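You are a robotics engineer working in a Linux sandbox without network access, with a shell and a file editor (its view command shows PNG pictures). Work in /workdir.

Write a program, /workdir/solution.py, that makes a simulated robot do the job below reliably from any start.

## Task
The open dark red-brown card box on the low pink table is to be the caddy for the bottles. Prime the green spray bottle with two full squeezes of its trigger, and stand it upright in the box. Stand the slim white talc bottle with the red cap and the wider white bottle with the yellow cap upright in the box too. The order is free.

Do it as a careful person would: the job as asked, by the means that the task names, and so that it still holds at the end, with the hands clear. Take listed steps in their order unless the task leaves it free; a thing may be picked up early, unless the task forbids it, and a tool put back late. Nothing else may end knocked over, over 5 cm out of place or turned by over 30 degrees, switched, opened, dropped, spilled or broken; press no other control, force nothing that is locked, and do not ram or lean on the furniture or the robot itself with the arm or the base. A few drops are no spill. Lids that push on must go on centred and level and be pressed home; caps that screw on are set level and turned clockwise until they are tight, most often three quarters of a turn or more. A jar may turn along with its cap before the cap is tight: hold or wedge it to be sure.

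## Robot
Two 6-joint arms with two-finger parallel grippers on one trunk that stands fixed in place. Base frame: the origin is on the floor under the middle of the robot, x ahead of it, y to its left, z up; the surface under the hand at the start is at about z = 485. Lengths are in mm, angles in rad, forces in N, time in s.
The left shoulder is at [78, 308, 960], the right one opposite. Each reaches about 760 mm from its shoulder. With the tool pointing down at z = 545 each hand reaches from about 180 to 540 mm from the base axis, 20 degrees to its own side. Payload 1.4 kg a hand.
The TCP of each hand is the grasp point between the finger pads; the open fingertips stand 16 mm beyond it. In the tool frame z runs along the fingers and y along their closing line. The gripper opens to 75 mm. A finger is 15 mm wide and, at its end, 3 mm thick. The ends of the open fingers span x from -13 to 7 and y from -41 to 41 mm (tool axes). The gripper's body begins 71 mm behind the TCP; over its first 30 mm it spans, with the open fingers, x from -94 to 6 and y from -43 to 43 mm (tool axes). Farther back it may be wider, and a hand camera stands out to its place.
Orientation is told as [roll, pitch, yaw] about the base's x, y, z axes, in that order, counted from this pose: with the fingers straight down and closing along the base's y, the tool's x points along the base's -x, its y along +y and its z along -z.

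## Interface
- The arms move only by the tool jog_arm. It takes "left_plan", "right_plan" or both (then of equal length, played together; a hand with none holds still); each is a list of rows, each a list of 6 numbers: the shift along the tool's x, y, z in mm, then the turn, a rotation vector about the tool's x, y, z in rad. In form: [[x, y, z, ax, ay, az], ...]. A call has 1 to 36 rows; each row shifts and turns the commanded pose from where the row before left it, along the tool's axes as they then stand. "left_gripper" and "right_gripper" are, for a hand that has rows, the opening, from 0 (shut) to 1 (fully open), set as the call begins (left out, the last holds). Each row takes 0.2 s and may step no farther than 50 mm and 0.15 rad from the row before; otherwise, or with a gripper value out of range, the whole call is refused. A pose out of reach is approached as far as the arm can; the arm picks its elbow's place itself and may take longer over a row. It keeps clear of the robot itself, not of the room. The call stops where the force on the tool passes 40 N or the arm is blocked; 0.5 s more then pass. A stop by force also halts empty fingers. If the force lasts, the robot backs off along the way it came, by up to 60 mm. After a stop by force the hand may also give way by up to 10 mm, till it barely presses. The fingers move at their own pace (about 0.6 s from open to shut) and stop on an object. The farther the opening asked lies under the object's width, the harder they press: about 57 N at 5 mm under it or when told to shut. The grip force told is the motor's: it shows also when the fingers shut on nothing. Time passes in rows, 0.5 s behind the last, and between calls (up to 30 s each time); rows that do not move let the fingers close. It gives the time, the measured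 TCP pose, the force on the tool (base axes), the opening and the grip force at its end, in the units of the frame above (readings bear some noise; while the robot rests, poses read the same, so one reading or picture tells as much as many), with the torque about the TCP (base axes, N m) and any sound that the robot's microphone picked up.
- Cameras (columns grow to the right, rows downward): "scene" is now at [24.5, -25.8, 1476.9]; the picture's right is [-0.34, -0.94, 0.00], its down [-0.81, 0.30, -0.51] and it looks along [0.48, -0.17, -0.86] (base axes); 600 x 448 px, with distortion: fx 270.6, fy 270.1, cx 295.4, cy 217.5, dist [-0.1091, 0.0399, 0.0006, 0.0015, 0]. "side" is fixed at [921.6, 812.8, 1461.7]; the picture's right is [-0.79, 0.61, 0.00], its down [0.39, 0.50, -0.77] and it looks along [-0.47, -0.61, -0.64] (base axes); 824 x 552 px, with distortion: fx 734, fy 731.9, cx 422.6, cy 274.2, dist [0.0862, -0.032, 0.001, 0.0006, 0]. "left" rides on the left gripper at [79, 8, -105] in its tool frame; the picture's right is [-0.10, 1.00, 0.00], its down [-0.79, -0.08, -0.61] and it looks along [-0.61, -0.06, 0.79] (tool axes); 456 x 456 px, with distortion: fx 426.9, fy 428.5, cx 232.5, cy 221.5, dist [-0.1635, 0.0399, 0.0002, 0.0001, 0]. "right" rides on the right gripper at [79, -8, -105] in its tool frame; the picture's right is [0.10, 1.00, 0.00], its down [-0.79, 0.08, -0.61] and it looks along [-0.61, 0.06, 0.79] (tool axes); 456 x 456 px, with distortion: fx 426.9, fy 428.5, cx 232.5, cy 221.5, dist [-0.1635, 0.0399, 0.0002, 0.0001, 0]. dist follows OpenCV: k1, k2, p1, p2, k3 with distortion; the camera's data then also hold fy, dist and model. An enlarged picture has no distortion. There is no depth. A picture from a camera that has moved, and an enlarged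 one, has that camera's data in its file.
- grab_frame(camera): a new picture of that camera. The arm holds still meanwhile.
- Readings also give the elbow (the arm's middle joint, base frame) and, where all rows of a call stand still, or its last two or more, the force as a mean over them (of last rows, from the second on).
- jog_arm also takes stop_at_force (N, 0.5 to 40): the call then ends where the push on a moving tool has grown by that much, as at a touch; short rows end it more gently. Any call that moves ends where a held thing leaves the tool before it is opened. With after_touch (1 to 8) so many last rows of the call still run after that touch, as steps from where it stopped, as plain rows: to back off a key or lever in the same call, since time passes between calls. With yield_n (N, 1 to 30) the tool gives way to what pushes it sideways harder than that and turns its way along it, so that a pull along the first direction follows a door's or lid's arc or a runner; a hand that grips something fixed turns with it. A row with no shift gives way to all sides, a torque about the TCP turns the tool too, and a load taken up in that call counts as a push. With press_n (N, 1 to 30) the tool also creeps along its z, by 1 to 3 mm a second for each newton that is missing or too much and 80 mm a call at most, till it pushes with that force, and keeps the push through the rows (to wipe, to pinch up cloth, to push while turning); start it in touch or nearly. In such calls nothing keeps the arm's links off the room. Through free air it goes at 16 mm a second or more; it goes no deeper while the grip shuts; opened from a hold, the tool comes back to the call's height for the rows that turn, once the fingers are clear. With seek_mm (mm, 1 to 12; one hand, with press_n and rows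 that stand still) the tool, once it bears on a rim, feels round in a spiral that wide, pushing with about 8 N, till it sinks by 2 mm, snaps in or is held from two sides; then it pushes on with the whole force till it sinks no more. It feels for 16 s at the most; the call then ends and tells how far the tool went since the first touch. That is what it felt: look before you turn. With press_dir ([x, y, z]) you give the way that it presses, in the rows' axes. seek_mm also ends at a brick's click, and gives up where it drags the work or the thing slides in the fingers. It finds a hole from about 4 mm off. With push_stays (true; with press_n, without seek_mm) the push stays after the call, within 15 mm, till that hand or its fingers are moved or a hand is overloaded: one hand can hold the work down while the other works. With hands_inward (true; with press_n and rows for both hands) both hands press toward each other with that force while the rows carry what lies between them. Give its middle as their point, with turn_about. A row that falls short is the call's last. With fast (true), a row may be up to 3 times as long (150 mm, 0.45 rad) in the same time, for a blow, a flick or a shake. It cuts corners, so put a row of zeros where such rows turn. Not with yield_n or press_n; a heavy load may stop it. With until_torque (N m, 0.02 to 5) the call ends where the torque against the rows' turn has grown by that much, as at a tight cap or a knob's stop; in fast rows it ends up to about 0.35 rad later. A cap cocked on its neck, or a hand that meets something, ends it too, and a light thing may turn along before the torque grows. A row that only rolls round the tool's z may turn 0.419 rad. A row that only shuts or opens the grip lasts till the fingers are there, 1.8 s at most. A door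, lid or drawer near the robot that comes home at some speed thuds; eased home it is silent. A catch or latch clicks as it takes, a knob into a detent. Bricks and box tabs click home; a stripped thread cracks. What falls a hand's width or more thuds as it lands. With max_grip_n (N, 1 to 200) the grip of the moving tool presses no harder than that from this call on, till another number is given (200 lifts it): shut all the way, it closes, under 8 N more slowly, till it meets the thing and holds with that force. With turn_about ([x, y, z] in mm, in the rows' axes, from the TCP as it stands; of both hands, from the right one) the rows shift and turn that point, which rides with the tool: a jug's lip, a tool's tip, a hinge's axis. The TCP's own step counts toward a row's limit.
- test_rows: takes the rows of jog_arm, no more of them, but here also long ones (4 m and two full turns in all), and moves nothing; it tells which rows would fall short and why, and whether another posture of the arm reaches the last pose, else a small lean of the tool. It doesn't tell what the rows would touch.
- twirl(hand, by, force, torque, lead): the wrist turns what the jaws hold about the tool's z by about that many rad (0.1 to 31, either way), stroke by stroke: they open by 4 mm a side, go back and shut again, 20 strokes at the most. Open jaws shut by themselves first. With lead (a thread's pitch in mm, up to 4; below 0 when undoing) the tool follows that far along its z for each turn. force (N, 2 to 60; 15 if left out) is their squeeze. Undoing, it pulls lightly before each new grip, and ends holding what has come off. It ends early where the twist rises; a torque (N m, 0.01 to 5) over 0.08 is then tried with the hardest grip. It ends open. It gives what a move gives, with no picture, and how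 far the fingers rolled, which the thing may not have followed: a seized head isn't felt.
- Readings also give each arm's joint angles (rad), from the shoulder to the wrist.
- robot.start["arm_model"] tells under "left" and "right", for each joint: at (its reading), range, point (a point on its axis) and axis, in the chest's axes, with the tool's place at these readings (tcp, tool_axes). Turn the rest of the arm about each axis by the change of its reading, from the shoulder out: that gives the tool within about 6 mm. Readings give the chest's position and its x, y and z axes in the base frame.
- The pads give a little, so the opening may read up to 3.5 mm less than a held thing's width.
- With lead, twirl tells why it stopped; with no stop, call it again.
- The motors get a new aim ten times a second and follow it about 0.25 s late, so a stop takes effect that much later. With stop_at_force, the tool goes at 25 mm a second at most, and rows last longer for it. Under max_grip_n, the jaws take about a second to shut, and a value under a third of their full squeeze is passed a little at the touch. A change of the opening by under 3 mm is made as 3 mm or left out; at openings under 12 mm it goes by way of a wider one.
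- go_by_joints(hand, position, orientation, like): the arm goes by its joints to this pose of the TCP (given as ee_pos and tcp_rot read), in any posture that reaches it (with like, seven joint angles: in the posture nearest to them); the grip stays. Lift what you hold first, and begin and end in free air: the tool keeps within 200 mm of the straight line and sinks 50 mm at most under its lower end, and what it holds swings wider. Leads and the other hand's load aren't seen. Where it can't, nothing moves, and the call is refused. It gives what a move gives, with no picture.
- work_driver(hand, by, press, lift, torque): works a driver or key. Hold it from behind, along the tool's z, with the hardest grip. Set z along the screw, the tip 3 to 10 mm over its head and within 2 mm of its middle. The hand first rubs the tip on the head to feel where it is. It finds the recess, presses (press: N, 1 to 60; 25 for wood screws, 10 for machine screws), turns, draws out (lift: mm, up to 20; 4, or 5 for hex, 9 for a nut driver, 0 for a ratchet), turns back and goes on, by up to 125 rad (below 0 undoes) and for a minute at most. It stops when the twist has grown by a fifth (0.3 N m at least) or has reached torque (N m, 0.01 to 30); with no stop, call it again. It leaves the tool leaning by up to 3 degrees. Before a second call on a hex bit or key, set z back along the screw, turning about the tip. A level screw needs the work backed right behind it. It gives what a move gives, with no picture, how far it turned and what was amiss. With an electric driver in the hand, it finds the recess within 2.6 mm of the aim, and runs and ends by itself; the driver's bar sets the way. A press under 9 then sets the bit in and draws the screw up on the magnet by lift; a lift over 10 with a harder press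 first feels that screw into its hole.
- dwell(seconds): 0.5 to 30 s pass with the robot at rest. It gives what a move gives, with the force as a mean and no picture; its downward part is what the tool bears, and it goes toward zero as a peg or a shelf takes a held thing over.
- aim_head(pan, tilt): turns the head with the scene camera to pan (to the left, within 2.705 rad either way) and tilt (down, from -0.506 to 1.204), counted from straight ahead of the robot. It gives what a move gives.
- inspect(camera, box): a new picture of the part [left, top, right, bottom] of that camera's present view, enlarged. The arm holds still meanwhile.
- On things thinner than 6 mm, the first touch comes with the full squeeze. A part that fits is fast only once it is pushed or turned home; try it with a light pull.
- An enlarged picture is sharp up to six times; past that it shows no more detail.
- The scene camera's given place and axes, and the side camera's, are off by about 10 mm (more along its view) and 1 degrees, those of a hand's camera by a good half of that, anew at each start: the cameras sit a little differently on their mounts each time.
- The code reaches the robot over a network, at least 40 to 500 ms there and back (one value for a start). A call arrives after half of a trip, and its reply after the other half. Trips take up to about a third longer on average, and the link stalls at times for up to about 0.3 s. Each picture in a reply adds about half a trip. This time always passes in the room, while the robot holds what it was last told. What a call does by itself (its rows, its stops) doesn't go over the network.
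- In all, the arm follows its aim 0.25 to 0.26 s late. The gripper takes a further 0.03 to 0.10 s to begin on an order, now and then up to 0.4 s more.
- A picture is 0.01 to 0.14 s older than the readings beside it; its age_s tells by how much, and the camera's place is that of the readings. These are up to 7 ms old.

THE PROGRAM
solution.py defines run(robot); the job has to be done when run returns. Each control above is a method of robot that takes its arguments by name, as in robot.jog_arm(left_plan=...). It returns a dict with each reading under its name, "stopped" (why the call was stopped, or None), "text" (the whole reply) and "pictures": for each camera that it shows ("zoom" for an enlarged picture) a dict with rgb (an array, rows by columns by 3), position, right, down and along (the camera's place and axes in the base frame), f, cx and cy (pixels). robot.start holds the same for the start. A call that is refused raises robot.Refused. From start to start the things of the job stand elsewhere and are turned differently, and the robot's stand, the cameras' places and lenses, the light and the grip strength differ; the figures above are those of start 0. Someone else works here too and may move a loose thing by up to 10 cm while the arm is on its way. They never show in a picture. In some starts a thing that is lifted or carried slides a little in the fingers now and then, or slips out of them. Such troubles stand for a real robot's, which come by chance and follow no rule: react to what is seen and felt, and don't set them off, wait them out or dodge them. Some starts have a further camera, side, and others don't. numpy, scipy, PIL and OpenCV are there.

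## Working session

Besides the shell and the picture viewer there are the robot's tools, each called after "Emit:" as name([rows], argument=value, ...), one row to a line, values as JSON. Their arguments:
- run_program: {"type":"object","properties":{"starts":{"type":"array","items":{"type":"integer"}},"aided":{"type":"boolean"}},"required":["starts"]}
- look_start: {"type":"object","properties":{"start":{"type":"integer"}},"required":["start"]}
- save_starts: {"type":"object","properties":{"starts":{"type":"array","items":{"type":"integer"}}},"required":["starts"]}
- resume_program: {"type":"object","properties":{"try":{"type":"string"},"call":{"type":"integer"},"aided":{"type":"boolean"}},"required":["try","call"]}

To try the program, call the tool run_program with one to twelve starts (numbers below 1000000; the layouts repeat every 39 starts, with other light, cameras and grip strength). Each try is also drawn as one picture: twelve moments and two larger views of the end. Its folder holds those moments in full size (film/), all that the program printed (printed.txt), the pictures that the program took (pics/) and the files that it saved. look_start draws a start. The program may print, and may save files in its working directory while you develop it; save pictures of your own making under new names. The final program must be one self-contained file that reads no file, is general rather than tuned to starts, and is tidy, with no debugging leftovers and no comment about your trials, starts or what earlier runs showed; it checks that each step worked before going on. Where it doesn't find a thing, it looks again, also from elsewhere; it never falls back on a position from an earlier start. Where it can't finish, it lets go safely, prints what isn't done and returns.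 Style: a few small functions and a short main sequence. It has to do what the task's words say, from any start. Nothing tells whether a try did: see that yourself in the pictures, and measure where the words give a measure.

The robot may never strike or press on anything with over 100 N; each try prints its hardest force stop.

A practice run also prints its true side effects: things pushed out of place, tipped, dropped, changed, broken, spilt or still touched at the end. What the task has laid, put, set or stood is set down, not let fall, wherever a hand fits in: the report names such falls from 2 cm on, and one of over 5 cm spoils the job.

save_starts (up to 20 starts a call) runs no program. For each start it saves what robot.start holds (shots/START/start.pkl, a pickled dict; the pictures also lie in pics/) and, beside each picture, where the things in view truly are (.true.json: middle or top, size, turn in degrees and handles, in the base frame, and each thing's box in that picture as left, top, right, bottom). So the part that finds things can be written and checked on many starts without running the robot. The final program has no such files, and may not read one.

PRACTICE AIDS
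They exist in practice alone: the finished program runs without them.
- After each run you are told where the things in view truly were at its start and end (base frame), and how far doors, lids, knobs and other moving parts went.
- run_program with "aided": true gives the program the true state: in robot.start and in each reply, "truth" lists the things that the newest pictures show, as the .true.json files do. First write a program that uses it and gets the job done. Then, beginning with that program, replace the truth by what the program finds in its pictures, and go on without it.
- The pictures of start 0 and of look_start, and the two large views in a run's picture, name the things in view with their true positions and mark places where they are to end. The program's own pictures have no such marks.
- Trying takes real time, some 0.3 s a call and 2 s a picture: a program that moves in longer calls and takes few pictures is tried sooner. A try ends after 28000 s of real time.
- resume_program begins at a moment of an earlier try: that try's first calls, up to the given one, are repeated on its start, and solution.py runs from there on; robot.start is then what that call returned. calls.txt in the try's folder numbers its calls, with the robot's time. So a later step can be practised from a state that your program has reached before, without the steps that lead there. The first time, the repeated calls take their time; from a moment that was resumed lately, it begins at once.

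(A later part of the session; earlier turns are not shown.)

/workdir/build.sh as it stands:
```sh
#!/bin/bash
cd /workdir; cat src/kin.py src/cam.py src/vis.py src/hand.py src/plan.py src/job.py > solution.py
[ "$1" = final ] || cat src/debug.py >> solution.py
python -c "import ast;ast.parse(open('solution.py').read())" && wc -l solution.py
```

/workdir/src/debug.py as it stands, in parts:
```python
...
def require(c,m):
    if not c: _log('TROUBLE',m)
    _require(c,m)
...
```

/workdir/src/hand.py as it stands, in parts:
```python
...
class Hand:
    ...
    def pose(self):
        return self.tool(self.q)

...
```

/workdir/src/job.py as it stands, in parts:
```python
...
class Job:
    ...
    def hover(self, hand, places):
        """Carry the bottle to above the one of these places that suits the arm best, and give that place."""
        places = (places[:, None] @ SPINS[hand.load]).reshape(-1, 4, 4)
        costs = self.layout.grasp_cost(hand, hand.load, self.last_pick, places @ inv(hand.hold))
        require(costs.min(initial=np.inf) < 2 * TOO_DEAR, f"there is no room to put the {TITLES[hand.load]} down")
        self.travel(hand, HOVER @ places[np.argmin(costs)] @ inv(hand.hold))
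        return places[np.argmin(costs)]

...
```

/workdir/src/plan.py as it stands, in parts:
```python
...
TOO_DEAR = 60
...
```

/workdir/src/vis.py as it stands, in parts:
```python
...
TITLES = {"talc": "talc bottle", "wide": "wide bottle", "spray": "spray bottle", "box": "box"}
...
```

```bash
cd /workdir && python - <<'EOF'
s=open('src/job.py').read()
a='''        require(costs.min(initial=np.inf) < 2 * TOO_DEAR, f"there is no room to put the {TITLES[hand.load]} down")
'''
s=s.replace(a,a+'''        costs += norm(places[:, :2, 3] - hand.pose[:2, 3], axis=1) / 50
''')
open('src/job.py','w').write(s)
EOF
./build.sh
```

```text
1169 solution.py
```

Emit:
run_program(starts=[12,6,4,22,1,7], aided=true)

```text
start 12: the program ran to its end; ended at 255 s after 133 calls; force stops 0; side effects: none; picture: runs/013_start12/film.png
truly, at the start (base frame, mm): water spray bottle trigger middle [590.0, 195.0, 665.0], turned to -0.0 degrees (shut 0.0, open 20.0); water spray bottle middle [589.0, 164.0, 597.0], turned -92.0 degrees; gift case top [626.0, -143.0, 489.0], turned 147.0 degrees; talc bottle middle [511.0, -48.0, 538.0], turned 33.0 degrees; micellar water bottle middle [495.0, 71.0, 551.0], turned -170.0 degrees; flask cap middle [281.0, -210.0, 703.0], turned 45.0 degrees; white silk posy middle [469.0, -258.0, 597.0], turned 45.0 degrees; vacuum flask middle [281.0, -210.0, 596.0], turned 45.0 degrees; talc bottle cap middle [511.0, -48.0, 585.0], turned 33.0 degrees; lid middle [495.0, 71.0, 612.0], turned -170.0 degrees; small vase middle [473.0, -261.0, 533.0], turned 45.0 degrees; bubble tissue box middle [315.0, -431.0, 533.0], turned 42.0 degrees; keepsake box middle [626.0, -143.0, 510.0], turned 147.0 degrees
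truly, at the end (base frame, mm): water spray bottle trigger middle [590.0, 195.0, 665.0], turned to -0.0 degrees (shut 0.0, open 20.0); water spray bottle middle [589.0, 164.0, 597.0], turned -92.0 degrees; gift case top [627.0, -143.0, 489.0], turned 147.0 degrees; talc bottle middle [633.0, -206.0, 542.0], turned -14.0 degrees; micellar water bottle middle [619.0, -90.0, 555.0], turned 161.0 degrees; flask cap middle [281.0, -210.0, 703.0], turned 45.0 degrees; white silk posy middle [469.0, -258.0, 597.0], turned 45.0 degrees; bubble tissue box middle [315.0, -431.0, 533.0], turned 42.0 degrees; vacuum flask middle [281.0, -210.0, 596.0], turned 45.0 degrees; small vase middle [473.0, -261.0, 533.0], turned 45.0 degrees
truly, parts that move: water spray bottle trigger turns from 0 (shut) to 20 (open) degrees: -0 at the start, -0 to -0 on the way, -0 at the end
Not done: the spray bottle has had 0 of its 2 squeezes.
Not done: the spray bottle hasn't been stood in the box.

start 6: the program ran to its end; ended at 584 s after 393 calls; force stops 0; side effects: none; picture: runs/013_start6/film.png
truly, at the start (base frame, mm): water spray bottle trigger middle [437.0, -64.0, 665.0], turned to -0.0 degrees (shut 0.0, open 20.0); water spray bottle middle [456.0, -40.0, 597.0], turned 51.0 degrees; gift case top [609.0, -217.0, 489.0], turned -131.0 degrees; talc bottle middle [266.0, -171.0, 538.0], turned -113.0 degrees; micellar water bottle middle [337.0, -84.0, 551.0], turned 163.0 degrees; white silk posy middle [303.0, -369.0, 597.0], turned 45.0 degrees; lid middle [337.0, -84.0, 612.0], turned 163.0 degrees; small vase middle [307.0, -372.0, 533.0], turned 45.0 degrees; talc bottle cap middle [266.0, -171.0, 585.0], turned -113.0 degrees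; keepsake box middle [609.0, -217.0, 510.0], turned -131.0 degrees; bubble tissue box middle [148.0, -542.0, 533.0], turned 42.0 degrees
truly, at the end (base frame, mm): water spray bottle trigger middle [604.0, -257.0, 669.0], turned to -0.0 degrees (shut 0.0, open 20.0); water spray bottle middle [631.0, -243.0, 601.0], turned 27.0 degrees; gift case top [610.0, -216.0, 489.0], turned -131.0 degrees; talc bottle middle [548.0, -218.0, 542.0], turned 88.0 degrees; micellar water bottle middle [605.0, -165.0, 555.0], turned -156.0 degrees; white silk posy middle [303.0, -369.0, 597.0], turned 45.0 degrees; small vase middle [307.0, -372.0, 533.0], turned 45.0 degrees; bubble tissue box middle [148.0, -542.0, 533.0], turned 42.0 degrees; talc bottle cap middle [548.0, -218.0, 589.0], turned 88.0 degrees
truly, parts that move: water spray bottle trigger turns from 0 (shut) to 20 (open) degrees: -0 at the start, -0 to 20 on the way, -0 at the end
Trouble: the right arm was stopped: stopped in row 4 (right hand): the held thing left the tool; the commanded pose is now the measured one
Trouble: the right arm was stopped: stopped in row 4 (right hand): the held thing left the tool; the commanded pose is now the measured one
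Trouble: the right arm was stopped: stopped in row 4 (right hand): the held thing left the tool; the commanded pose is now the measured one

start 4: the program ran to its end; ended at 993 s after 490 calls; force stops 0; side effects: posy was pushed out of place; picture: runs/013_start4/film.png
truly, at the start (base frame, mm): water spray bottle trigger middle [317.0, 413.0, 665.0], turned to -0.0 degrees (shut 0.0, open 20.0); water spray bottle middle [286.0, 418.0, 597.0], turned 172.0 degrees; gift case top [480.0, 334.0, 489.0], turned 71.0 degrees; talc bottle middle [225.0, -13.0, 538.0], turned -46.0 degrees; micellar water bottle middle [264.0, 189.0, 551.0], turned -144.0 degrees; flask cap middle [258.0, -86.0, 703.0], turned 90.0 degrees; talc bottle cap middle [225.0, -13.0, 585.0], turned -46.0 degrees; white silk posy middle [425.0, 13.0, 597.0], turned 90.0 degrees; vacuum flask middle [258.0, -86.0, 596.0], turned 90.0 degrees; lid middle [264.0, 189.0, 612.0], turned -144.0 degrees; small vase middle [430.0, 14.0, 533.0], turned 90.0 degrees; bubble tissue box middle [438.0, -218.0, 533.0], turned 87.0 degrees; keepsake box middle [480.0, 334.0, 510.0], turned 71.0 degrees
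truly, at the end (base frame, mm): water spray bottle trigger middle [514.0, 303.0, 669.0], turned to -0.0 degrees (shut 0.0, open 20.0); water spray bottle middle [501.0, 331.0, 601.0], turned 116.0 degrees; gift case top [480.0, 334.0, 489.0], turned 71.0 degrees; talc bottle middle [544.0, 360.0, 542.0], turned 144.0 degrees; micellar water bottle middle [429.0, 314.0, 555.0], turned -64.0 degrees; keepsake box lid middle [418.0, -681.0, 814.0], turned 90.0 degrees; black compact lid middle [180.0, -660.0, 821.0], turned to -0.0 degrees (shut 0.0, open 120.0); powder compact middle [180.0, -660.0, 810.0], turned -170.0 degrees; lid middle [429.0, 314.0, 616.0], turned -64.0 degrees; glitter pot lid middle [391.0, -596.0, 575.0], turned 90.0 degrees; lip balm pot lid middle [268.0, -608.0, 579.0], turned 90.0 degrees; cotton pad packet middle [330.0, -616.0, 570.0], turned 104.0 degrees; flask cap middle [257.0, -89.0, 703.0], turned 91.0 degrees; face mask sachet middle [338.0, -617.0, 562.0], turned 90.0 degrees; talc bottle cap middle [544.0, 360.0, 589.0], turned 144.0 degrees; loose powder jar lid middle [486.0, -630.0, 594.0], turned 90.0 degrees
truly, parts that move: water spray bottle trigger turns from 0 (shut) to 20 (open) degrees: -0 at the start, -0 to 20 on the way, -0 at the end; beige compact lid turns from 0 (shut) to 120 (open) degrees: -0 at the start, -0 to -0 on the way, -0 at the end; desk lamp switch slides from 0 (shut) to 2 (open) mm: -0 at the start, -0 to -0 on the way, -0 at the end; black compact lid turns from 0 (shut) to 120 (open) degrees: -0 at the start, -0 to -0 on the way, -0 at the end
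Trouble: the left hand doesn't get where it should
Trouble: the talc bottle isn't where it was
Trouble: the talc bottle isn't where it was
Trouble: the talc bottle isn't where it was
Trouble: the talc bottle isn't where it was
Trouble: the talc bottle isn't where it was
Trouble: the talc bottle isn't where it was
Trouble: the talc bottle isn't where it was

start 22: the program ran to its end; ended at 1283 s after 754 calls; force stops 0; side effects: none; picture: runs/013_start22/film.png
truly, at the start (base frame, mm): water spray bottle trigger middle [582.0, 115.0, 665.0], turned to -0.0 degrees (shut 0.0, open 20.0); water spray bottle middle [608.0, 129.0, 597.0], turned 28.0 degrees; gift case top [661.0, -67.0, 489.0], turned -82.0 degrees; talc bottle middle [440.0, 7.0, 538.0], turned 73.0 degrees; micellar water bottle middle [506.0, 70.0, 551.0], turned 35.0 degrees; flask cap middle [296.0, -140.0, 703.0], turned 45.0 degrees; white silk posy middle [484.0, -188.0, 597.0], turned 45.0 degrees; lid middle [506.0, 70.0, 612.0], turned 35.0 degrees; vacuum flask middle [296.0, -140.0, 596.0], turned 45.0 degrees; talc bottle cap middle [440.0, 7.0, 585.0], turned 73.0 degrees; small vase middle [488.0, -191.0, 533.0], turned 45.0 degrees; bubble tissue box middle [329.0, -361.0, 533.0], turned 42.0 degrees; keepsake box middle [661.0, -67.0, 510.0], turned -82.0 degrees
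truly, at the end (base frame, mm): water spray bottle trigger middle [446.0, 50.0, 665.0], turned to -0.0 degrees (shut 0.0, open 20.0); water spray bottle middle [473.0, 34.0, 597.0], turned -30.0 degrees; gift case top [663.0, -67.0, 489.0], turned -83.0 degrees; talc bottle middle [617.0, -31.0, 542.0], turned 58.0 degrees; micellar water bottle middle [688.0, -45.0, 555.0], turned 6.0 degrees; flask cap middle [296.0, -140.0, 703.0], turned 45.0 degrees; white silk posy middle [484.0, -188.0, 597.0], turned 45.0 degrees; bubble tissue box middle [329.0, -361.0, 533.0], turned 42.0 degrees; vacuum flask middle [296.0, -140.0, 596.0], turned 45.0 degrees
truly, parts that move: water spray bottle trigger turns from 0 (shut) to 20 (open) degrees: -0 at the start, -0 to 20 on the way, -0 at the end; desk lamp switch slides from 0 (shut) to 2 (open) mm: -0 at the start, -0 to -0 on the way, -0 at the end
Trouble: the right arm was stopped: stopped in row 4 (right hand): the held thing left the tool; the commanded pose is now the measured one
Trouble: the right arm was stopped: stopped in row 3 (right hand): the held thing left the tool; the commanded pose is now the measured one
Trouble: the left arm was stopped: stopped in row 4 (left hand): the held thing left the tool; the commanded pose is now the measured one
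Trouble: the left arm was stopped: stopped in row 3 (left hand): the held thing left the tool; the commanded pose is now the measured one
Trouble: the spray bottle didn't come down where it should
Trouble: the right arm was stopped: stopped in row 4 (right hand): the held thing left the tool; the commanded pose is now the measured one
Trouble: the right arm was stopped: stopped in row 3 (right hand): the held thing left the tool; the commanded pose is now the measured one
Trouble: the hand doesn't get to the spray bottle
Not done: the spray bottle hasn't been stood in the box.

start 1: the program ran to its end; ended at 673 s after 452 calls; force stops 0; side effects: none; picture: runs/013_start1/film.png
truly, at the start (base frame, mm): water spray bottle trigger middle [407.0, 110.0, 665.0], turned to -0.0 degrees (shut 0.0, open 20.0); water spray bottle middle [378.0, 101.0, 597.0], turned -161.0 degrees; gift case top [620.0, 24.0, 489.0], turned 179.0 degrees; talc bottle middle [284.0, -153.0, 538.0], turned 104.0 degrees; micellar water bottle middle [369.0, -155.0, 551.0], turned -122.0 degrees; flask cap middle [358.0, -330.0, 703.0], turned 90.0 degrees; lid middle [369.0, -155.0, 612.0], turned -122.0 degrees; talc bottle cap middle [284.0, -153.0, 585.0], turned 104.0 degrees; white silk posy middle [525.0, -231.0, 597.0], turned 90.0 degrees; vacuum flask middle [358.0, -330.0, 596.0], turned 90.0 degrees; small vase middle [530.0, -230.0, 533.0], turned 90.0 degrees; keepsake box middle [620.0, 24.0, 510.0], turned 179.0 degrees
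truly, at the end (base frame, mm): water spray bottle trigger middle [655.0, 44.0, 669.0], turned to -0.0 degrees (shut 0.0, open 20.0); water spray bottle middle [650.0, 13.0, 601.0], turned -98.0 degrees; gift case top [620.0, 24.0, 489.0], turned 179.0 degrees; talc bottle middle [590.0, -24.0, 542.0], turned 45.0 degrees; micellar water bottle middle [587.0, 64.0, 555.0], turned -5.0 degrees; flask cap middle [358.0, -330.0, 703.0], turned 90.0 degrees; vacuum flask middle [358.0, -330.0, 596.0], turned 90.0 degrees; soft handbag middle [531.0, 700.0, 823.0]; white silk posy middle [525.0, -231.0, 597.0], turned 90.0 degrees; bubble tissue box middle [538.0, -462.0, 533.0], turned 87.0 degrees; pink shoulder strap middle [612.0, 698.0, 782.0]
truly, parts that move: water spray bottle trigger turns from 0 (shut) to 20 (open) degrees: -0 at the start, -0 to 20 on the way, -0 at the end
Trouble: the hand doesn't get to the spray bottle
Trouble: the right arm was stopped: stopped in row 4 (right hand): the held thing left the tool; the commanded pose is now the measured one
Trouble: the left arm was stopped: stopped in row 4 (left hand): the held thing left the tool; the commanded pose is now the measured one

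start 7: the program ran to its end; ended at 748 s after 515 calls; force stops 0; side effects: none; picture: runs/013_start7/film.png
truly, at the start (base frame, mm): water spray bottle trigger middle [661.0, 111.0, 665.0], turned to -0.0 degrees (shut 0.0, open 20.0); water spray bottle middle [644.0, 137.0, 597.0], turned 123.0 degrees; gift case top [566.0, -157.0, 489.0], turned -151.0 degrees; talc bottle middle [467.0, -30.0, 538.0], turned 159.0 degrees; micellar water bottle middle [388.0, -49.0, 551.0], turned -42.0 degrees; flask cap middle [223.0, -223.0, 703.0], turned 45.0 degrees; white silk posy middle [411.0, -271.0, 597.0], turned 45.0 degrees; lid middle [388.0, -49.0, 612.0], turned -42.0 degrees; talc bottle cap middle [467.0, -30.0, 585.0], turned 159.0 degrees; vacuum flask middle [223.0, -223.0, 596.0], turned 45.0 degrees; small vase middle [416.0, -274.0, 533.0], turned 45.0 degrees; keepsake box middle [566.0, -157.0, 510.0], turned -151.0 degrees; bubble tissue box middle [257.0, -444.0, 533.0], turned 42.0 degrees
truly, at the end (base frame, mm): water spray bottle trigger middle [569.0, -221.0, 669.0], turned to -0.0 degrees (shut 0.0, open 20.0); water spray bottle middle [554.0, -194.0, 601.0], turned 118.0 degrees; gift case top [566.0, -157.0, 489.0], turned -151.0 degrees; talc bottle middle [506.0, -139.0, 542.0], turned 119.0 degrees; micellar water bottle middle [576.0, -108.0, 555.0], turned 0.0 degrees; flask cap middle [223.0, -223.0, 703.0], turned 45.0 degrees; white silk posy middle [411.0, -271.0, 597.0], turned 45.0 degrees; bubble tissue box middle [257.0, -444.0, 533.0], turned 42.0 degrees; vacuum flask middle [223.0, -223.0, 596.0], turned 45.0 degrees; small vase middle [416.0, -274.0, 533.0], turned 45.0 degrees
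truly, parts that move: water spray bottle trigger turns from 0 (shut) to 20 (open) degrees: -0 at the start, -0 to 20 on the way, -0 at the end
Trouble: the hand doesn't get to the wide bottle
Trouble: the hand doesn't get to the wide bottle
Trouble: the left arm was stopped: stopped in row 4 (left hand): the held thing left the tool; the commanded pose is now the measured one
Trouble: the left arm was stopped: stopped in row 3 (left hand): the held thing left the tool; the commanded pose is now the measured one
Trouble: the left arm was stopped: stopped in row 4 (left hand): the held thing left the tool; the commanded pose is now the measured one
Trouble: the left arm was stopped: stopped in row 4 (left hand): the held thing left the tool; the commanded pose is now the measured one
```

```bash
cd /workdir; for s in 6 22 1 7; do echo "== $s"; grep -E "STEP|grip|STOPPED|TROUBLE|hold|lower" runs/013_start$s/log.txt | cut -c1-200; done
```

```text
== 6
  31    61 STEP 4s stow wide r t30 h-66 z77
  50    92  grip 43.7 51.6 trig -0.0
  59   107  hold 9 wide q 0.39 m 3.2 [-0.8  0.8 -2.1] [ 1.1  6.  -1.2] gap 43.6
  75   122  lower r t30 h-3 z81 76/-0 70/1 63/4 52/2 40/2 30/2 21/2 15/2 13/0 9/2 6/3 4/4 4/1 xy [2.9 0. ] gap 43.6
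  88   142 STEP 1s stow talc r t0 h29 z86
 104   162  grip 29.0 51.8 trig -0.0
 111   178  hold 19 talc q 0.66 m 1.0 [-4.6 -0.4  4.9] [ 0.2 -0.  -0.1] gap 29.0
 121   188  lower r t0 h-110 z85 66/1 54/1 44/3 34/5 25/-2 14/2 12/3 5/2 3/4 3/2 xy [3.1 0.5] gap 29.0
 134   210 STEP 1s shift spray r t15 h18 z209
 150   229  grip 23.9 51.7 trig -0.0
 154   235  hold 29 spray q 0.56 m 2.8 [3.8 0.9 9.3] [ 0.7  2.  -0.2] gap 23.9
 166   247  lower r t13 h35 z199 67/-4 56/-3 46/-4 38/-4 27/-2 16/-2 14/-4 8/-2 6/-1 7/-0 xy [0.7 0.7] gap 23.9
 174   259 STEP 0s prime spray r t78 h-55 z152
 190   284 STOPPED stopped in row 4 (right hand): the held thing left the tool; the commanded pose is now the [('left', [323.1, 421.9, 919.8], 75.1), ('right', [482.2, -98.6, 634.0], 51.5)] []
 190   284 TROUBLE the right arm was stopped: stopped in row 4 (right hand): the held thing left the tool; the commanded pose is now the measured one
 204   308 STEP 0s prime spray r t78 h-53 z152
 224   336  grip 47.7 26.2 trig 20.0
 243   360 STOPPED stopped in row 4 (right hand): the held thing left the tool; the commanded pose is now the [('left', [323.0, 421.9, 919.7], 75.1), ('right', [475.9, -107.0, 636.4], 47.9)] []
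 243   360 TROUBLE the right arm was stopped: stopped in row 4 (right hand): the held thing left the tool; the commanded pose is now the measured one
 257   385 STEP 0s prime spray r t-75 h118 z166
 274   412 STOPPED stopped in row 4 (right hand): the held thing left the tool; the commanded pose is now the [('left', [322.9, 421.9, 919.7], 75.1), ('right', [468.5, -109.8, 649.9], 55.8)] []
 274   412 TROUBLE the right arm was stopped: stopped in row 4 (right hand): the held thing left the tool; the commanded pose is now the measured one
 288   437 STEP 0s prime spray r t-75 h117 z166
 311   470  grip 52.7 30.7 trig 20.0
 328   499 STEP 0s stow spray r t30 h26 z208
 345   521  grip 23.8 51.7 trig -0.0
 353   532  hold 72 spray q 0.57 m 1.0 [ 6.2 -1.1 -4.1] [-0.8 -2.9  0.2] gap 23.8
 361   544  hold 74 spray q 0.58 m 0.1 [0.2 0.  0.2] [-0.2 -0.9  0. ] gap 23.8
 383   569  lower r t34 h22 z212 76/-5 76/-2 67/-4 53/-2 46/-3 37/-4 23/-2 15/-2 13/-3 9/-3 5/-3 1/-0 2/-3 1/-1 xy [3.1 0.3] gap 23.8
 393   584 STEP 0s None
== 22
  20    41 STEP 23s stow talc r t40 h-26 z83
  35    84  grip 29.2 57.4 trig -0.0
  42    94  hold 9 talc q 0.61 m 0.6 [-2.9 -0.7  2.6] [ 0.1 -1.  -0.1] gap 29.2
  55   110  lower r t41 h-28 z87 63/1 54/6 44/-2 35/7 25/1 16/4 13/4 8/5 4/4 2/5 1/7 1/3 xy [2.4 1.7] gap 29.2
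  68   132 STEP 3s stow wide r t60 h-14 z123
  82   158  grip 26.6 57.8 trig -0.0
  89   170  hold 19 wide q 0.69 m 0.2 [-1.6 -0.3  2.7] [ 0.   1.5 -0.1] gap 26.6
  97   182  hold 21 wide q 0.53 m 0.0 [-0.1  0.1  0.3] [-0.1 -0.1  0.2] gap 26.6
 114   204  lower r t59 h-24 z127 64/4 54/5 42/3 34/3 24/-2 14/4 11/4 7/4 3/3 1/5 0/-2 -0/4 xy [3.3 0.8] gap 26.6
 127   228 STEP 1s shift spray l t50 h46 z206
 144   254  grip 23.8 57.6 trig -0.0
 152   270  hold 31 spray q 0.44 m 1.1 [ 4.   1.  -4.1] [-0.4 -3.6 -0.3] gap 23.8
 162   282  lower l t50 h-52 z206 66/-2 55/-3 41/-2 38/-4 26/-2 17/-1 9/-0 7/-6 6/-6 5/-4 xy [ 2.9 -1.4] gap 23.8
 180   318 STEP 1s shift spray r t15 h66 z209
 199   353  grip 23.8 58.1 trig -0.0
 203   360  hold 42 spray q 0.61 m 1.7 [ 2.  -0.4  4.2] [-0.6 -3.4  1.2] gap 23.8
 217   377  lower r t18 h34 z204 68/-5 69/-3 58/-4 50/-3 41/-3 32/-3 19/-4 16/-4 14/-4 9/-2 4/-5 4/-2 3/-0 xy [0.5 0.5] gap 23.8
 237   409 STEP 1s prime spray r t78 h-58 z152
 258   447 STOPPED stopped in row 4 (right hand): the held thing left the tool; the commanded pose is now the [('left', [320.1, 419.7, 924.5], 74.9), ('right', [520.1, -40.4, 636.7], 50.8)] []
 258   447 TROUBLE the right arm was stopped: stopped in row 4 (right hand): the held thing left the tool; the commanded pose is now the measured one
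 280   489 STEP 1s prime spray r t78 h-60 z152
 298   518 STOPPED stopped in row 3 (right hand): the held thing left the tool; the commanded pose is now the [('left', [320.2, 419.8, 924.5], 74.9), ('right', [526.6, -27.2, 636.2], 55.8)] []
 298   518 TROUBLE the right arm was stopped: stopped in row 3 (right hand): the held thing left the tool; the commanded pose is now the measured one
 319   555 STEP 1s shift spray r t15 h36 z209
 334   578  grip 23.8 57.4 trig -0.0
 338   586  hold 76 spray q 0.71 m 1.6 [-0.1  0.2  1.9] [ 0.  -4.7  0.2] gap 23.8
 353   604  lower r t20 h-31 z207 74/-4 66/-2 56/-2 48/-3 35/-3 27/-5 16/-5 13/-5 10/-4 6/-3 3/-3 2/1 2/3 xy [-0.3 -0.3] gap 23.8
 362   618 STEP 1s prime spray l t78 h-50 z152
 382   652  grip 45.4 28.0 trig 20.0
 399   677 STOPPED stopped in row 4 (left hand): the held thing left the tool; the commanded pose is now the  [('left', [462.2, -65.8, 631.5], 55.1), ('right', [329.2, -406.1, 925.0], 74.9)] []
 399   677 TROUBLE the left arm was stopped: stopped in row 4 (left hand): the held thing left the tool; the commanded pose is now the measured one
 420   720 STEP 1s prime spray l t78 h-37 z152
 437   752 STOPPED stopped in row 3 (left hand): the held thing left the tool; the commanded pose is now the  [('left', [463.1, -60.8, 634.4], 56.2), ('right', [331.4, -406.8, 920.9], 74.9)] []
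 437   752 TROUBLE the left arm was stopped: stopped in row 3 (left hand): the held thing left the tool; the commanded pose is now the measured one
 456   793 STEP 1s shift spray r t15 h-12 z209
 470   814  grip 23.8 58.1 trig -0.0
 475   821  hold 105 spray q 0.62 m 1.3 [ 2.9  0.1 -0.3] [ 0.3 -5.4  0.1] gap 23.8
 484   833  lower r t20 h-26 z208 74/-5 74/-4 61/-4 52/-3 48/-1 47/2 xy [2.8 1.3] gap 23.8
 485   833 TROUBLE the spray bottle didn't come down where it should
 488   837  hold 107 spray q 0.61 m 0.5 [-0.3 -0.2  1. ] [ 0.4 -1.   0.4] gap 23.8
 502   855  lower r t21 h34 z207 68/-3 58/-3 46/-4 36/-3 26/-2 14/-6 13/-3 6/-2 4/-1 3/2 3/0 xy [0.4 0.3] gap 23.8
 520   885 STEP 1s prime spray r t78 h-58 z152
 538   913 STOPPED stopped in row 4 (right hand): the held thing left the tool; the commanded pose is now the [('left', [312.7, 424.0, 916.8], 74.9), ('right', [538.6, -19.2, 639.0], 56.2)] []
 538   913 TROUBLE the right arm was stopped: stopped in row 4 (right hand): the held thing left the tool; the commanded pose is now the measured one
 561   961 STEP 1s prime spray r t78 h-57 z152
 577   993 STOPPED stopped in row 3 (right hand): the held thing left the tool; the commanded pose is now the [('left', [312.8, 424.0, 916.8], 74.9), ('right', [536.9, -16.4, 639.8], 55.4)] []
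 577   993 TROUBLE the right arm was stopped: stopped in row 3 (right hand): the held thing left the tool; the commanded pose is now the measured one
 603  1039 STEP 2s shift spray r t30 h48 z208
 618  1063  grip 24.1 58.1 trig -0.0
 625  1073  hold 141 spray q 0.66 m 0.6 [ 0.5 -0.2  3.6] [-0.3 -0.4  0.6] gap 23.8
 638  1088  lower r t30 h27 z204 65/-2 55/-2 47/-1 35/-1 23/-3 13/-3 13/-2 10/-6 7/-2 2/-1 2/-0 1/1 xy [1.  1.1] gap 23.8
 650  1109 STEP 0s prime spray r t-63 h115 z163
 669  1142  grip 47.5 25.7 trig 20.0
 686  1173 STEP 1s shift spray l t15 h-66 z209
 703  1200  grip 23.8 57.7 trig -0.0
 708  1210  hold 156 spray q 0.48 m 1.1 [ 4.2 -0.4  4.1] [ 0.1  1.  -0. ] gap 23.8
 724  1227  lower l t14 h3 z204 69/-5 59/-4 49/-4 36/-2 27/-3 17/-4 13/-3 7/-3 6/-6 3/-3 2/-1 2/-0 xy [ 1.7 -1.2] gap 23.8
 733  1243 STEP 0s stow spray r t40 h-67 z207
 748  1269 TROUBLE the hand doesn't get to the spray bottle
== 1
  23    41 STEP 4s stow wide l t40 h-54 z76
  43    76  grip 43.5 50.8 trig -0.0
  50    90  hold 9 wide q 0.40 m 0.7 [-1.1  0.7 -4.4] [ 0.1  0.6 -0.2] gap 43.5
  67   106  lower l t40 h32 z80 82/0 74/4 60/0 51/2 40/1 31/3 20/2 18/-1 16/-2 12/3 5/4 3/7 3/7 xy [ 2.4 -1.5] gap 43.5
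  80   126 STEP 4s stow talc r t40 h42 z83
  97   154  grip 28.5 51.2 trig -0.0
 103   165  hold 19 talc q 0.54 m 1.4 [-2.4 -0.2  3.9] [ 0.1 -4.6 -0.2] gap 28.5
 119   180  lower r t45 h-10 z85 78/3 71/-1 56/3 45/6 35/3 25/4 15/5 13/2 9/2 3/5 2/5 2/6 xy [3.1 1.5] gap 28.5
 132   200 STEP 1s shift spray l t-15 h48 z211
 146   223  grip 24.0 51.6 trig -0.0
 151   229  hold 29 spray q 0.49 m 2.6 [ 0.5  0.1 -4. ] [-0.7  0.5 -1.2] gap 24.0
 164   242  lower l t-16 h36 z215 64/-3 54/-4 45/-4 36/-4 24/-2 14/-3 11/-2 6/-2 1/-2 -1/-3 -2/1 -2/-1 xy [-0.1  0.2] gap 24.0
 174   256 STEP 0s prime spray r t78 h40 z152
 194   285  grip 46.1 28.7 trig 20.0
 204   299 TROUBLE the hand doesn't get to the spray bottle
 217   324 STEP 1s prime spray r t78 h40 z152
 237   352 STOPPED stopped in row 4 (right hand): the held thing left the tool; the commanded pose is now the [('left', [330.6, 398.4, 922.8], 74.6), ('right', [369.3, 65.7, 639.1], 51.5)] []
 237   352 TROUBLE the right arm was stopped: stopped in row 4 (right hand): the held thing left the tool; the commanded pose is now the measured one
 250   378 STEP 1s shift spray r t-0 h-65 z210
 269   402  grip 23.7 51.2 trig -0.0
 274   409  hold 56 spray q 0.54 m 1.3 [ 2.4  0.7 -3.2] [0.5 2.2 0.6] gap 23.7
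 289   423  lower r t-2 h-36 z213 65/-3 57/-4 46/-5 35/-3 27/-2 17/-4 11/-4 9/-4 5/-3 1/-2 -4/-2 -5/-1 -5/0 xy [-0.3 -0.8] gap 23.7
 297   434 STEP 0s prime spray l t78 h-39 z152
 318   464 STOPPED stopped in row 4 (left hand): the held thing left the tool; the commanded pose is now the  [('left', [365.7, -114.5, 640.5], 51.5), ('right', [333.6, -441.6, 920.8], 74.6)] []
 318   464 TROUBLE the left arm was stopped: stopped in row 4 (left hand): the held thing left the tool; the commanded pose is now the measured one
 335   501 STEP 1s prime spray l t78 h-45 z152
 359   538  grip 46.7 29.4 trig 20.0
 373   565 STEP 0s stow spray l t67 h-41 z146
 392   588  grip 31.0 50.6 trig -0.0
 406   611  hold 79 spray q 0.38 m 0.6 [-0.6  0.4 -0.5] [-0. -4. -0.] gap 31.0
 415   623  hold 81 spray q 0.63 m 2.6 [-0.5  0.3 -5.3] [-0.2 -8.  -0.2] gap 27.8
 437   649  lower l t75 h25 z153 82/-1 75/-1 58/0 47/0 36/1 27/-0 16/1 17/-3 14/-8 11/2 5/0 4/1 4/1 xy [ 3.1 -1.7] gap 27.5
 452   672 STEP 0s None
== 7
  30    48 STEP 1s stow wide r t30 h-28 z77
  45    66 TROUBLE the hand doesn't get to the wide bottle
  63    97 STEP 1s stow wide r t30 h23 z77
  76   116 TROUBLE the hand doesn't get to the wide bottle
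  93   147 STEP 1s stow wide r t40 h-65 z76
 110   171  grip 43.8 57.3 trig -0.0
 117   181  hold 25 wide q 0.34 m 1.4 [ 6.1 -1.  -2.5] [-0.2  2.2  0. ] gap 43.8
 131   193  lower r t40 h-9 z80 61/2 50/1 40/3 29/2 19/2 17/1 14/4 8/3 4/5 1/1 -2/4 -1/5 xy [2.6 0.9] gap 43.8
 146   213 STEP 1s stow talc r t30 h-12 z84
 163   233  grip 29.1 58.1 trig -0.0
 172   244  hold 35 talc q 0.51 m 0.4 [ 0.1 -0.4  3. ] [ 0.2 -0.8 -0.1] gap 29.0
 183   254  lower r t31 h-39 z85 65/2 54/2 45/3 35/3 24/3 15/2 13/3 9/1 3/3 2/2 1/6 xy [0.7 0.6] gap 29.0
 196   273 STEP 0s prime spray l t78 h49 z152
 216   297 STOPPED stopped in row 4 (left hand): the held thing left the tool; the commanded pose is now the  [('left', [638.2, 127.0, 639.1], 55.8), ('right', [328.7, -405.1, 918.1], 75.0)] []
 216   297 TROUBLE the left arm was stopped: stopped in row 4 (left hand): the held thing left the tool; the commanded pose is now the measured one
 233   328 STEP 1s prime spray l t78 h35 z152
 252   351 STOPPED stopped in row 3 (left hand): the held thing left the tool; the commanded pose is now the  [('left', [629.7, 124.8, 637.3], 56.2), ('right', [328.6, -405.2, 918.1], 75.0)] []
 252   351 TROUBLE the left arm was stopped: stopped in row 3 (left hand): the held thing left the tool; the commanded pose is now the measured one
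 267   379 STEP 1s shift spray l t67 h30 z146
 284   400  grip 30.4 57.7 trig -0.0
 290   412  hold 61 spray q 0.29 m 1.0 [ 2.6 -0.8 -5.2] [-0.1 -0.1  0.2] gap 30.4
 303   424  lower l t67 h-47 z146 77/-2 64/-2 54/-1 45/-2 35/1 24/-1 13/-2 10/0 7/3 3/-2 3/0 2/1 xy [ 1.7 -2.1] gap 30.2
 318   449 STEP 0s prime spray l t78 h-49 z152
 340   479  grip 47.4 26.3 trig 20.0
 358   501 STOPPED stopped in row 4 (left hand): the held thing left the tool; the commanded pose is now the  [('left', [407.0, -59.8, 638.6], 51.0), ('right', [328.8, -405.4, 918.2], 75.0)] []
 358   501 TROUBLE the left arm was stopped: stopped in row 4 (left hand): the held thing left the tool; the commanded pose is now the measured one
 379   539 STEP 0s prime spray l t78 h-40 z152
 401   573 STOPPED stopped in row 4 (left hand): the held thing left the tool; the commanded pose is now the  [('left', [389.5, -55.2, 637.0], 49.6), ('right', [324.4, -406.7, 912.3], 75.0)] []
 401   573 TROUBLE the left arm was stopped: stopped in row 4 (left hand): the held thing left the tool; the commanded pose is now the measured one
 420   610 STEP 0s prime spray l t78 h-41 z152
 446   649  grip 51.5 28.3 trig 20.0
 461   676 STEP 0s stow spray r t-15 h-38 z211
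 478   696  grip 23.8 58.2 trig -0.0
 490   718  hold 96 spray q 0.54 m 1.2 [ 0.7 -1.9 -3.9] [-0.8  0.1  0.3] gap 23.8
 506   732  lower r t-15 h108 z219 82/-4 70/-5 61/-4 49/-4 40/-5 30/-4 20/-2 17/-5 16/-3 10/-2 9/-4 2/-3 -1/-3 -1/-2 -1/-2 xy [1.  0.2] gap 23.8
 515   748 STEP 0s None
```

```bash
cd /workdir && sed -n 1,22p runs/013_start7/log.txt | cut -c1-230; echo; tail -8 runs/013_start12/log.txt | cut -c1-330; echo; grep -vE "grip|hold|lower| at" runs/013_start4/log.txt | sed -n 1,60p | cut -c1-210
```

```text
  14    24  sight 1 l box  q 0.75 m 1.6 s 0.6 [-1.  -3.1  1.8] [-2.1 -0.4  2.5] E [-0.1 -0.1 -0.   1.7  0.7  1.6] [ 6.6 -6.4  1.4] err [ 6.8 -2.8] yaw 2
  21    39  sight 2 r box  q 0.67 m 7.4 s 0.4 [  1.9 -16.1 -22. ] [0.1 3.4 0.4] E [ 0.4 -1.2 -1.  -0.9 -1.3  0.6] [-23.    9.4   5.1] err [10.2 -3.8] yaw 2
  25    44 pin 2 flask False
  30    48  sight 3 r flask  q 0.32 m 3.1 s 0.9 [ 7.5 -1.  -7.5] [-0.5 -0.9  3.8] E [ 0.4 -1.2 -1.   0.1 -1.   0.5] [-18.7  10.4   8.6] err [-18.9   3.9]
  30    48 pin 4 flask (array([ 204., -219.]), 'err [-18.9   3.9]')
  30    48 map 5 |talc [475. -31.] err [ 7.5 -1.3] |wide [394. -51.] err [ 5.6 -1.8] |box [ 576. -161.] err [10.2 -3.8] yaw 2 |spray [654. 146.] err [14.2  1.8] yaw 0 |posy [ 414. -281.] err [ 2.9 -9.6] |flask [ 204. -219.] err [-
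  30    48 STEP 1s stow wide r t30 h-28 z77
  33    53  sight 6 r wide  q 0.68 m 2.6 s 0.8 [-8.5  7.7  1.7] [-0.   0.6  0.7] E [ 0.3 -1.1 -0.9 -0.1 -1.4  0.6] [-15.3   7.9   8. ] err [2.4 1.4]
  38    58  sight 7 r wide  q 0.63 m 3.9 s 1.4 [4.  3.2 3.5] [-2.1 -0.2  2.7] E [ 0.4 -1.1 -1.   0.2 -1.1  2.2] [-15.6   5.2   5.8] err [4.3 3.7]
  41    62  sight 8 r wide  q 0.60 m 13.9 s 1.1 [2.9 3.  0.1] [-2.3  4.3  0.7] E [ 0.6 -1.  -1.3 -0.7 -1.5  2.7] [-19.9   1.    4.2] err [7.4 6.6]
  45    66 TROUBLE the hand doesn't get to the wide bottle
  57    86  sight 9 r box  q 0.67 m 2.0 s 0.4 [-8.7 -7.4  7.4] [ 0.9 -0.  -2.9] E [ 0.9 -0.5 -1.  -1.4 -2.2  1.2] [-12.    9.2   1.7] err [ 9.5 -4.9] yaw 1
  63    97  sight 10 r wide  q 0.65 m 2.9 s 1.0 [-6.1  6.8 -3.2] [-1.8  0.6  0.5] E [ 0.8 -0.5 -1.1 -1.8 -1.8  0.7] [-12.4   7.4   3.7] err [1.  6.3]
  63    97 pin 11 wide (array([389., -43.]), 'err [1.  6.3]')
  63    97 map 12 |talc [475. -31.] err [ 7.5 -1.3] |wide [389. -43.] err [1.  6.3] |box [ 576. -162.] err [ 9.5 -4.9] yaw 1 |spray [654. 146.] err [14.2  1.8] yaw 0 |posy [ 414. -281.] err [ 2.9 -9.6] |flask [ 204. -219.] err [-1
  63    97 STEP 1s stow wide r t30 h23 z77
  65   104  sight 13 r wide  q 0.65 m 5.0 s 0.9 [ 4.4 -1.2 -0.3] [-2.9  0.7 -0.5] E [ 0.8 -0.6 -1.  -2.5 -1.2  0.1] [-16.3   4.    3.7] err [2.9 7.3]
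  68   108  sight 14 r wide  q 0.73 m 5.7 s 1.5 [ 5.1  7.6 -5.7] [-1.8 -0.9  0.6] E [ 1.  -0.7 -0.2 -3.5 -0.8  1.1] [-16.1  -1.3   8.2] err [ 4.6 12. ]
  72   112  sight 15 r wide  q 0.58 m 4.5 s 1.1 [-1.3  3.2  2.1] [-2.4  0.4 -0.4] E [ 1.1 -0.6 -0.5 -3.7 -0.4  1.3] [-16.6  -4.9   6.1] err [ 3.7 14.4]
  76   116 TROUBLE the hand doesn't get to the wide bottle
  88   136  sight 16 r box  q 0.69 m 1.3 s 0.5 [1.8 4.6 2.5] [ 2.2 -0.8  0.8] E [ 1.2 -0.3 -0.2 -2.6 -2.1  1.3] [-11.3   3.    5.5] err [ 9.  -5.6] yaw 1
  93   147  sight 17 r wide  q 0.66 m 3.5 s 1.0 [-9.2  3.8 -3.3] [-2.   0.2  1.8] E [ 1.1 -0.4 -0.3 -2.9 -1.6  0.8] [-11.    1.5   7.4] err [-1.1  3.6]

  96   197  grip 44.4 52.8 trig -0.0
 103   209  hold 21 wide q 0.45 m 0.8 [ 5.7 -0.6 -1.4] [ 0.1  0.9 -0.2] gap 44.4
 103   209  sight 22 r box  q 0.98 m 0.4 s 4.1 [-3.7 -2.8 -1.4] [-0.2  0.3 -0. ] E [ 0.5  0.3  0.   1.9 -1.7 -2.3] [-2.2 -1.5 -3.6] err [-12.5   3.2] yaw -1
 120   231  lower r t39 h-5 z77 81/1 73/5 61/4 52/2 40/1 30/5 20/2 16/7 13/3 10/-1 5/2 1/4 -0/4 -0/3 xy [3.5 2.1] gap 44.4
 126   240  sight 24 r wide  q 0.84 m 0.7 s 1.5 [-3.3  0.3 -0.3] [-0.2  0.5  3.1] E [ 0.5  0.3 -0.   1.8 -1.8 -2.2] [-2.2 -1.4 -4. ] err [-11.6   3.7]
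 133   254 map 25 |box [ 614. -140.] err [-12.5   3.2] yaw -1 |flask [ 270. -218.] err [-11.1  -7.8] |spray [573. 168.] err [-15.5  12.2] yaw 0 |posy [ 459. -263.] err [-9.8 -4.6] |talc [ 617. -201.] err [-15.6   5.4] |wide [607. -86.] err [-11.6   3.7]
 133   254 STEP 1s None
 133   254 END

  12    22  sight 1 l box  q 0.73 m 1.5 s 0.5 [ 5.5  2.2 -7.4] [-0.4 -0.9  0.7] E [-0.1 -0.5 -0.1  1.5  0.3  0.4] [-1.1 -2.9  4.1] err [2.2 2.3] yaw 0
  19    38  sight 2 r box  q 0.84 m 3.3 s 0.9 [-4.5 21.5  7.5] [4.2 0.8 1.7] E [-0.  -0.2  0.1  3.2 -2.5 -1.1] [0.4 5.6 2.4] err [1.9 1.9] yaw 2
  19    38 pin 2 talc False
  23    48 pin 2 talc False
  25    50 pin 2 talc False
  30    59  sight 3 r talc  q 0.90 m 0.5 s 0.5 [-2.9  2.  -0.3] [ 0.4  0.9 -0.5] E [ 0.1 -0.2  0.1  3.3 -2.8 -0.6] [0.2 6.3 2.6] err [-15.1  -5.9]
  30    59 pin 4 talc (array([210., -19.]), 'err [-15.1  -5.9]')
  30    59 map 5 |wide [260. 188.] err [-4.2 -1.4] |box [482. 336.] err [1.9 1.9] yaw 2 |flask [257. -95.] err [-1.  -9.1] |spray [276. 422.] err [-2.3  3.2] yaw 0 |posy [420.  11.] err [-4.8 -2.4] |talc [210. 
  30    59 STEP 1s stow wide l t0 h-50 z79
  36    74  sight 6 l wide  q 0.57 m 1.0 s 0.3 [-4.9 -1.7  2.6] [0.4 0.2 0.8] E [-0.  -0.5 -0.1  1.1  0.4  0.9] [-0.1 -2.4  3.4] err [-6.1 -2.2]
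  41    85  sight 7 l wide  q 0.73 m 2.0 s 0.6 [ 3.9 -3.8  1.4] [ 1.3  0.2 -1.8] E [-0.1 -0.6 -0.   0.9 -0.   0.4] [-1.5  1.   2.4] err [-4.8 -4.5]
  44    89  sight 8 l wide  q 0.75 m 1.5 s 0.5 [0.4 0.1 2.8] [ 1.  -0.1 -0.4] E [-0.1 -0.5 -0.3  0.9 -0.3  0.3] [-2.5  2.3  0.8] err [-4.7 -5. ]
  54   107  sight 12 l box  q 0.83 m 1.7 s 0.3 [ 0.2 -1.2  3.9] [ 0.2 -0.1 -1.7] E [ 0.1 -0.2  0.1  0.4 -0.5 -0. ] [-0.8  1.9  0.8] err [1.2 0.5] yaw 0
  77   137  sight 14 l wide  q 0.73 m 1.7 s 0.5 [-1.5  0.   0.2] [ 0.6 -1.5  2.1] E [ 0.  -0.1  0.1  0.8 -0.7  0.2] [0.3 2.2 0.7] err [-0.7  1.1]
  87   155  sight 15 r talc  q 0.47 m 3.9 s 0.4 [ 3.2 -1.   7.4] [-4.5 -7.1  1.3] E [ 0.  -0.1  0.2  2.8 -2.8 -0.8] [-0.6  5.7  1.2] err [ 18.3 -21.9] LEAN 59
  87   155 pin 16 talc (array([286., -56.]), 'err [ 18.3 -21.9] LEAN 59')
  87   155 map 17 |box [481. 335.] err [1.2 0.5] yaw 0 |flask [257. -95.] err [-1.  -9.1] |spray [276. 422.] err [-2.3  3.2] yaw 0 |posy [420.  11.] err [-4.8 -2.4] |talc [286. -56.] err [ 18.3 -21.9] LEAN 59 |
  87   155 STEP 4s prime spray l t-75 h-124 z166
  92   172  sight 18 l spray  q 0.47 m 1.1 s 0.6 [-5.  -4.4 -0.9] [-0.8  1.  -0.3] E [-0.1 -0.1 -0.1  0.5 -0.3 -0.4] [0.5 3.4 1.3] err [-3.4  1.8] yaw 0
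  95   179  sight 19 l spray  q 0.55 m 1.1 s 0.7 [-1.5  3.1  2.3] [-0.6  0.7  0.4] E [-0.2 -0.1 -0.4  0.6 -0.1 -0.7] [-0.2  2.8 -0.2] err [-3.9  3.1] yaw 1
 100   185  sight 20 l spray  q 0.52 m 0.3 s 0.5 [-0.4  0.5  0.9] [-0.5  0.3  0.5] E [-0.2 -0.1 -0.5  0.6 -0.1 -0.8] [-0.4  2.7 -0.8] err [-4.   3.5] yaw 1
 114   208  sight 23 l spray  q 0.56 m 1.3 s 0.6 [ 8.2 -4.3 -0.8] [-0.5  0.3 -3.5] E [-0.2 -0.  -0.4  0.8 -0.2 -1. ] [-0.7  3.  -0.6] err [-5.2  3.7] yaw 3
 119   214  sight 24 l spray  q 0.54 m 0.2 s 0.5 [-0.3  0.   0.5] [-0.3  0.2 -0.7] E [-0.2  0.  -0.4  0.8 -0.1 -1.1] [-0.7  3.  -1. ] err [-5.4  3.6] yaw 2
 144   261  sight 27 r talc  q 0.43 m 0.8 s 0.5 [2.6 0.6 1.6] [-2.5 -3.5  3.9] E [ 0.  -0.1  0.2  2.7 -2.7 -0.9] [-0.9  5.6  0.9] err [ 12.1 -18.1] LEAN 50
 144   261 pin 28 talc (array([275., -48.]), 'err [ 12.1 -18.1] LEAN 50')
 144   261 map 29 |box [481. 335.] err [1.2 0.5] yaw 0 |flask [257. -95.] err [-1.  -9.1] |spray [258. 379.] err [-3.4  2.4] yaw 1 |posy [420.  11.] err [-4.8 -2.4] |talc [275. -48.] err [ 12.1 -18.1] LEAN 50 |
 144   261 STEP 3s stow spray l t-30 h9 z213
 149   276  sight 30 l spray  q 0.51 m 0.5 s 0.6 [-0.8  1.  -2.8] [ 0.2  0.1 -0. ] E [-0.2 -0.  -0.8  1.2 -0.3 -1.1] [-1.   3.5  0. ] err [-3.9  2.6] yaw 1
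 151   279  sight 31 l spray  q 0.49 m 3.0 s 0.7 [-0.5  2.6  4.8] [ 0.9  0.2 -0.2] E [-0.2  0.  -0.4  0.8 -0.4 -0.9] [-0.2  2.6 -2.2] err [-3.9  3.6] yaw 1
 155   285  sight 32 l spray  q 0.51 m 0.6 s 0.5 [ 0.5 -0.  -0.3] [1.  0.1 0.3] E [-0.2  0.  -0.4  0.9 -0.6 -0.7] [-0.4  3.2 -2.2] err [-3.6  3. ] yaw 1
 167   303 TROUBLE the left hand doesn't get where it should
 192   337  sight 37 l spray  q 0.52 m 0.5 s 0.7 [0.4 0.4 4.4] [-0.1 -0.7 -0.1] E [-0.2  0.4 -0.2  0.7 -0.5 -0.7] [ 1.8  3.  -4.3] err [-4.5  2.8] yaw 1
 200   352  sight 38 l spray  q 0.58 m 4.9 s 1.1 [ 2.2  4.8 -9. ] [-0.2  1.1  3.3] E [-0.2  0.5 -0.4 -0.6  0.4  0.4] [-5.2 -0.6  1.5] err [2. 7.] yaw 3
 200   352 pin 39 spray (array([306., 404.]), 'err [2. 7.] yaw 3')
 206   369  sight 40 r talc  q 0.43 m 0.2 s 0.5 [-1.4 -0.6 -1.7] [ 0.3  1.8 -1.6] E [ 0.  -0.1  0.2  2.8 -2.7 -0.9] [-0.7  5.6  1.3] err [ 10.4 -18.9] LEAN 48
 206   369 pin 41 talc (array([272., -50.]), 'err [ 10.4 -18.9] LEAN 48')
 206   369 map 42 |box [481. 335.] err [1.2 0.5] yaw 0 |flask [257. -95.] err [-1.  -9.1] |posy [420.  11.] err [-4.8 -2.4] |talc [272. -50.] err [ 10.4 -18.9] LEAN 48 |wide [428. 315.] err [-0.7  1.1] |spray [
 206   369 STEP 1s shift talc l t-41 h103 z70
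 213   389  sight 43 l talc UNSEEN q 0.27 m 9.4 s 2.6 [-20.2   2.4  15.3] [ 6.1 -1.8  2.9] E [-0.2  0.5 -0.4 -0.6  0.4  0.4] [-5.2 -0.6  1.5] err [ 10.4 -18.9] LEAN 48
 213   389 TROUBLE the talc bottle isn't where it was
 225   414  sight 44 l box  q 0.74 m 0.3 s 0.4 [-0.1  1.9 -2.9] [ 0.1 -0.4 -0.8] E [-0.1  0.3 -0.5  0.2  0.3  0.2] [-1.9 -2.   2.7] err [0.8 0.7] yaw -0
 232   430  sight 45 r talc  q 0.45 m 0.3 s 0.5 [ 0.2 -0.4 -2.5] [ 0.2 -1.1 -1.7] E [ 0.  -0.2  0.2  2.9 -2.6 -0.9] [-0.5  5.6  1.7] err [ 10.  -19.6] LEAN 49
 232   430 pin 46 talc (array([272., -51.]), 'err [ 10.  -19.6] LEAN 49')
 232   430 map 47 |box [481. 335.] err [0.8 0.7] yaw -0 |flask [257. -95.] err [-1.  -9.1] |posy [420.  11.] err [-4.8 -2.4] |talc [272. -51.] err [ 10.  -19.6] LEAN 49 |wide [428. 315.] err [-0.7  1.1] |spray 
 232   430 STEP 3s shift talc l t-40 h101 z70
 239   450  sight 48 l talc UNSEEN q 0.26 m 12.8 s 2.7 [-22.7   1.1  15.8] [ 6.1 -3.3  2.4] E [-0.1  0.3 -0.5  0.2  0.3  0.2] [-1.9 -2.   2.7] err [ 10.  -19.6] LEAN 49
 239   450 TROUBLE the talc bottle isn't where it was
 250   475  sight 49 l box  q 0.76 m 0.0 s 0.4 [ 0.3 -1.2 -0.6] [ 0.1 -0.  -0. ] E [-0.1  0.3 -0.5  0.3  0.2  0.2] [-2.1 -0.3  3. ] err [0.8 0.5] yaw -0
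 257   490  sight 50 r talc  q 0.45 m 0.1 s 0.5 [-0.   0.1 -1.2] [ 0.6  0.  -0.5] E [ 0.  -0.2  0.2  3.  -2.6 -0.9] [-0.4  5.6  2. ] err [  9.6 -19.7] LEAN 48
 257   490 pin 51 talc (array([271., -51.]), 'err [  9.6 -19.7] LEAN 48')
 257   490 map 52 |box [481. 334.] err [0.8 0.5] yaw -0 |flask [257. -95.] err [-1.  -9.1] |posy [420.  11.] err [-4.8 -2.4] |talc [271. -51.] err [  9.6 -19.7] LEAN 48 |wide [428. 315.] err [-0.7  1.1] |spray 
 257   490 STEP 3s shift talc l t-40 h100 z70
 264   512  sight 53 l talc UNSEEN q 0.26 m 13.8 s 3.0 [-21.4  -7.   18.2] [4.7 0.5 1.8] E [-0.1  0.3 -0.5  0.3  0.2  0.2] [-2.1 -0.3  3. ] err [  9.6 -19.7] LEAN 48
 264   512 TROUBLE the talc bottle isn't where it was
 275   537  sight 54 l box  q 0.77 m 0.1 s 0.4 [0.2 0.2 0. ] [ 0.1 -0.4 -0. ] E [-0.1  0.3 -0.5  0.6  0.1  0.2] [ 0.6 -0.   3.1] err [0.5 0.5] yaw -0
 282   552  sight 55 r talc  q 0.43 m 0.0 s 0.5 [-0.4 -0.1 -0.4] [0.5 0.6 0.2] E [ 0.  -0.2  0.2  3.  -2.7 -0.9] [-0.4  5.7  2.1] err [  9.3 -19.7] LEAN 48
 282   552 pin 56 talc (array([270., -51.]), 'err [  9.3 -19.7] LEAN 48')
 282   552 map 57 |box [481. 334.] err [0.5 0.5] yaw -0 |flask [257. -95.] err [-1.  -9.1] |posy [420.  11.] err [-4.8 -2.4] |talc [270. -51.] err [  9.3 -19.7] LEAN 48 |wide [428. 315.] err [-0.7  1.1] |spray 
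 282   552 STEP 3s shift talc l t-40 h100 z71
 289   573  sight 58 l talc UNSEEN q 0.26 m 12.7 s 3.1 [-23.4  -4.2  15.3] [ 3.3 -5.5  1.8] E [-0.1  0.3 -0.5  0.6  0.1  0.2] [ 0.6 -0.   3.1] err [  9.3 -19.7] LEAN 48
```

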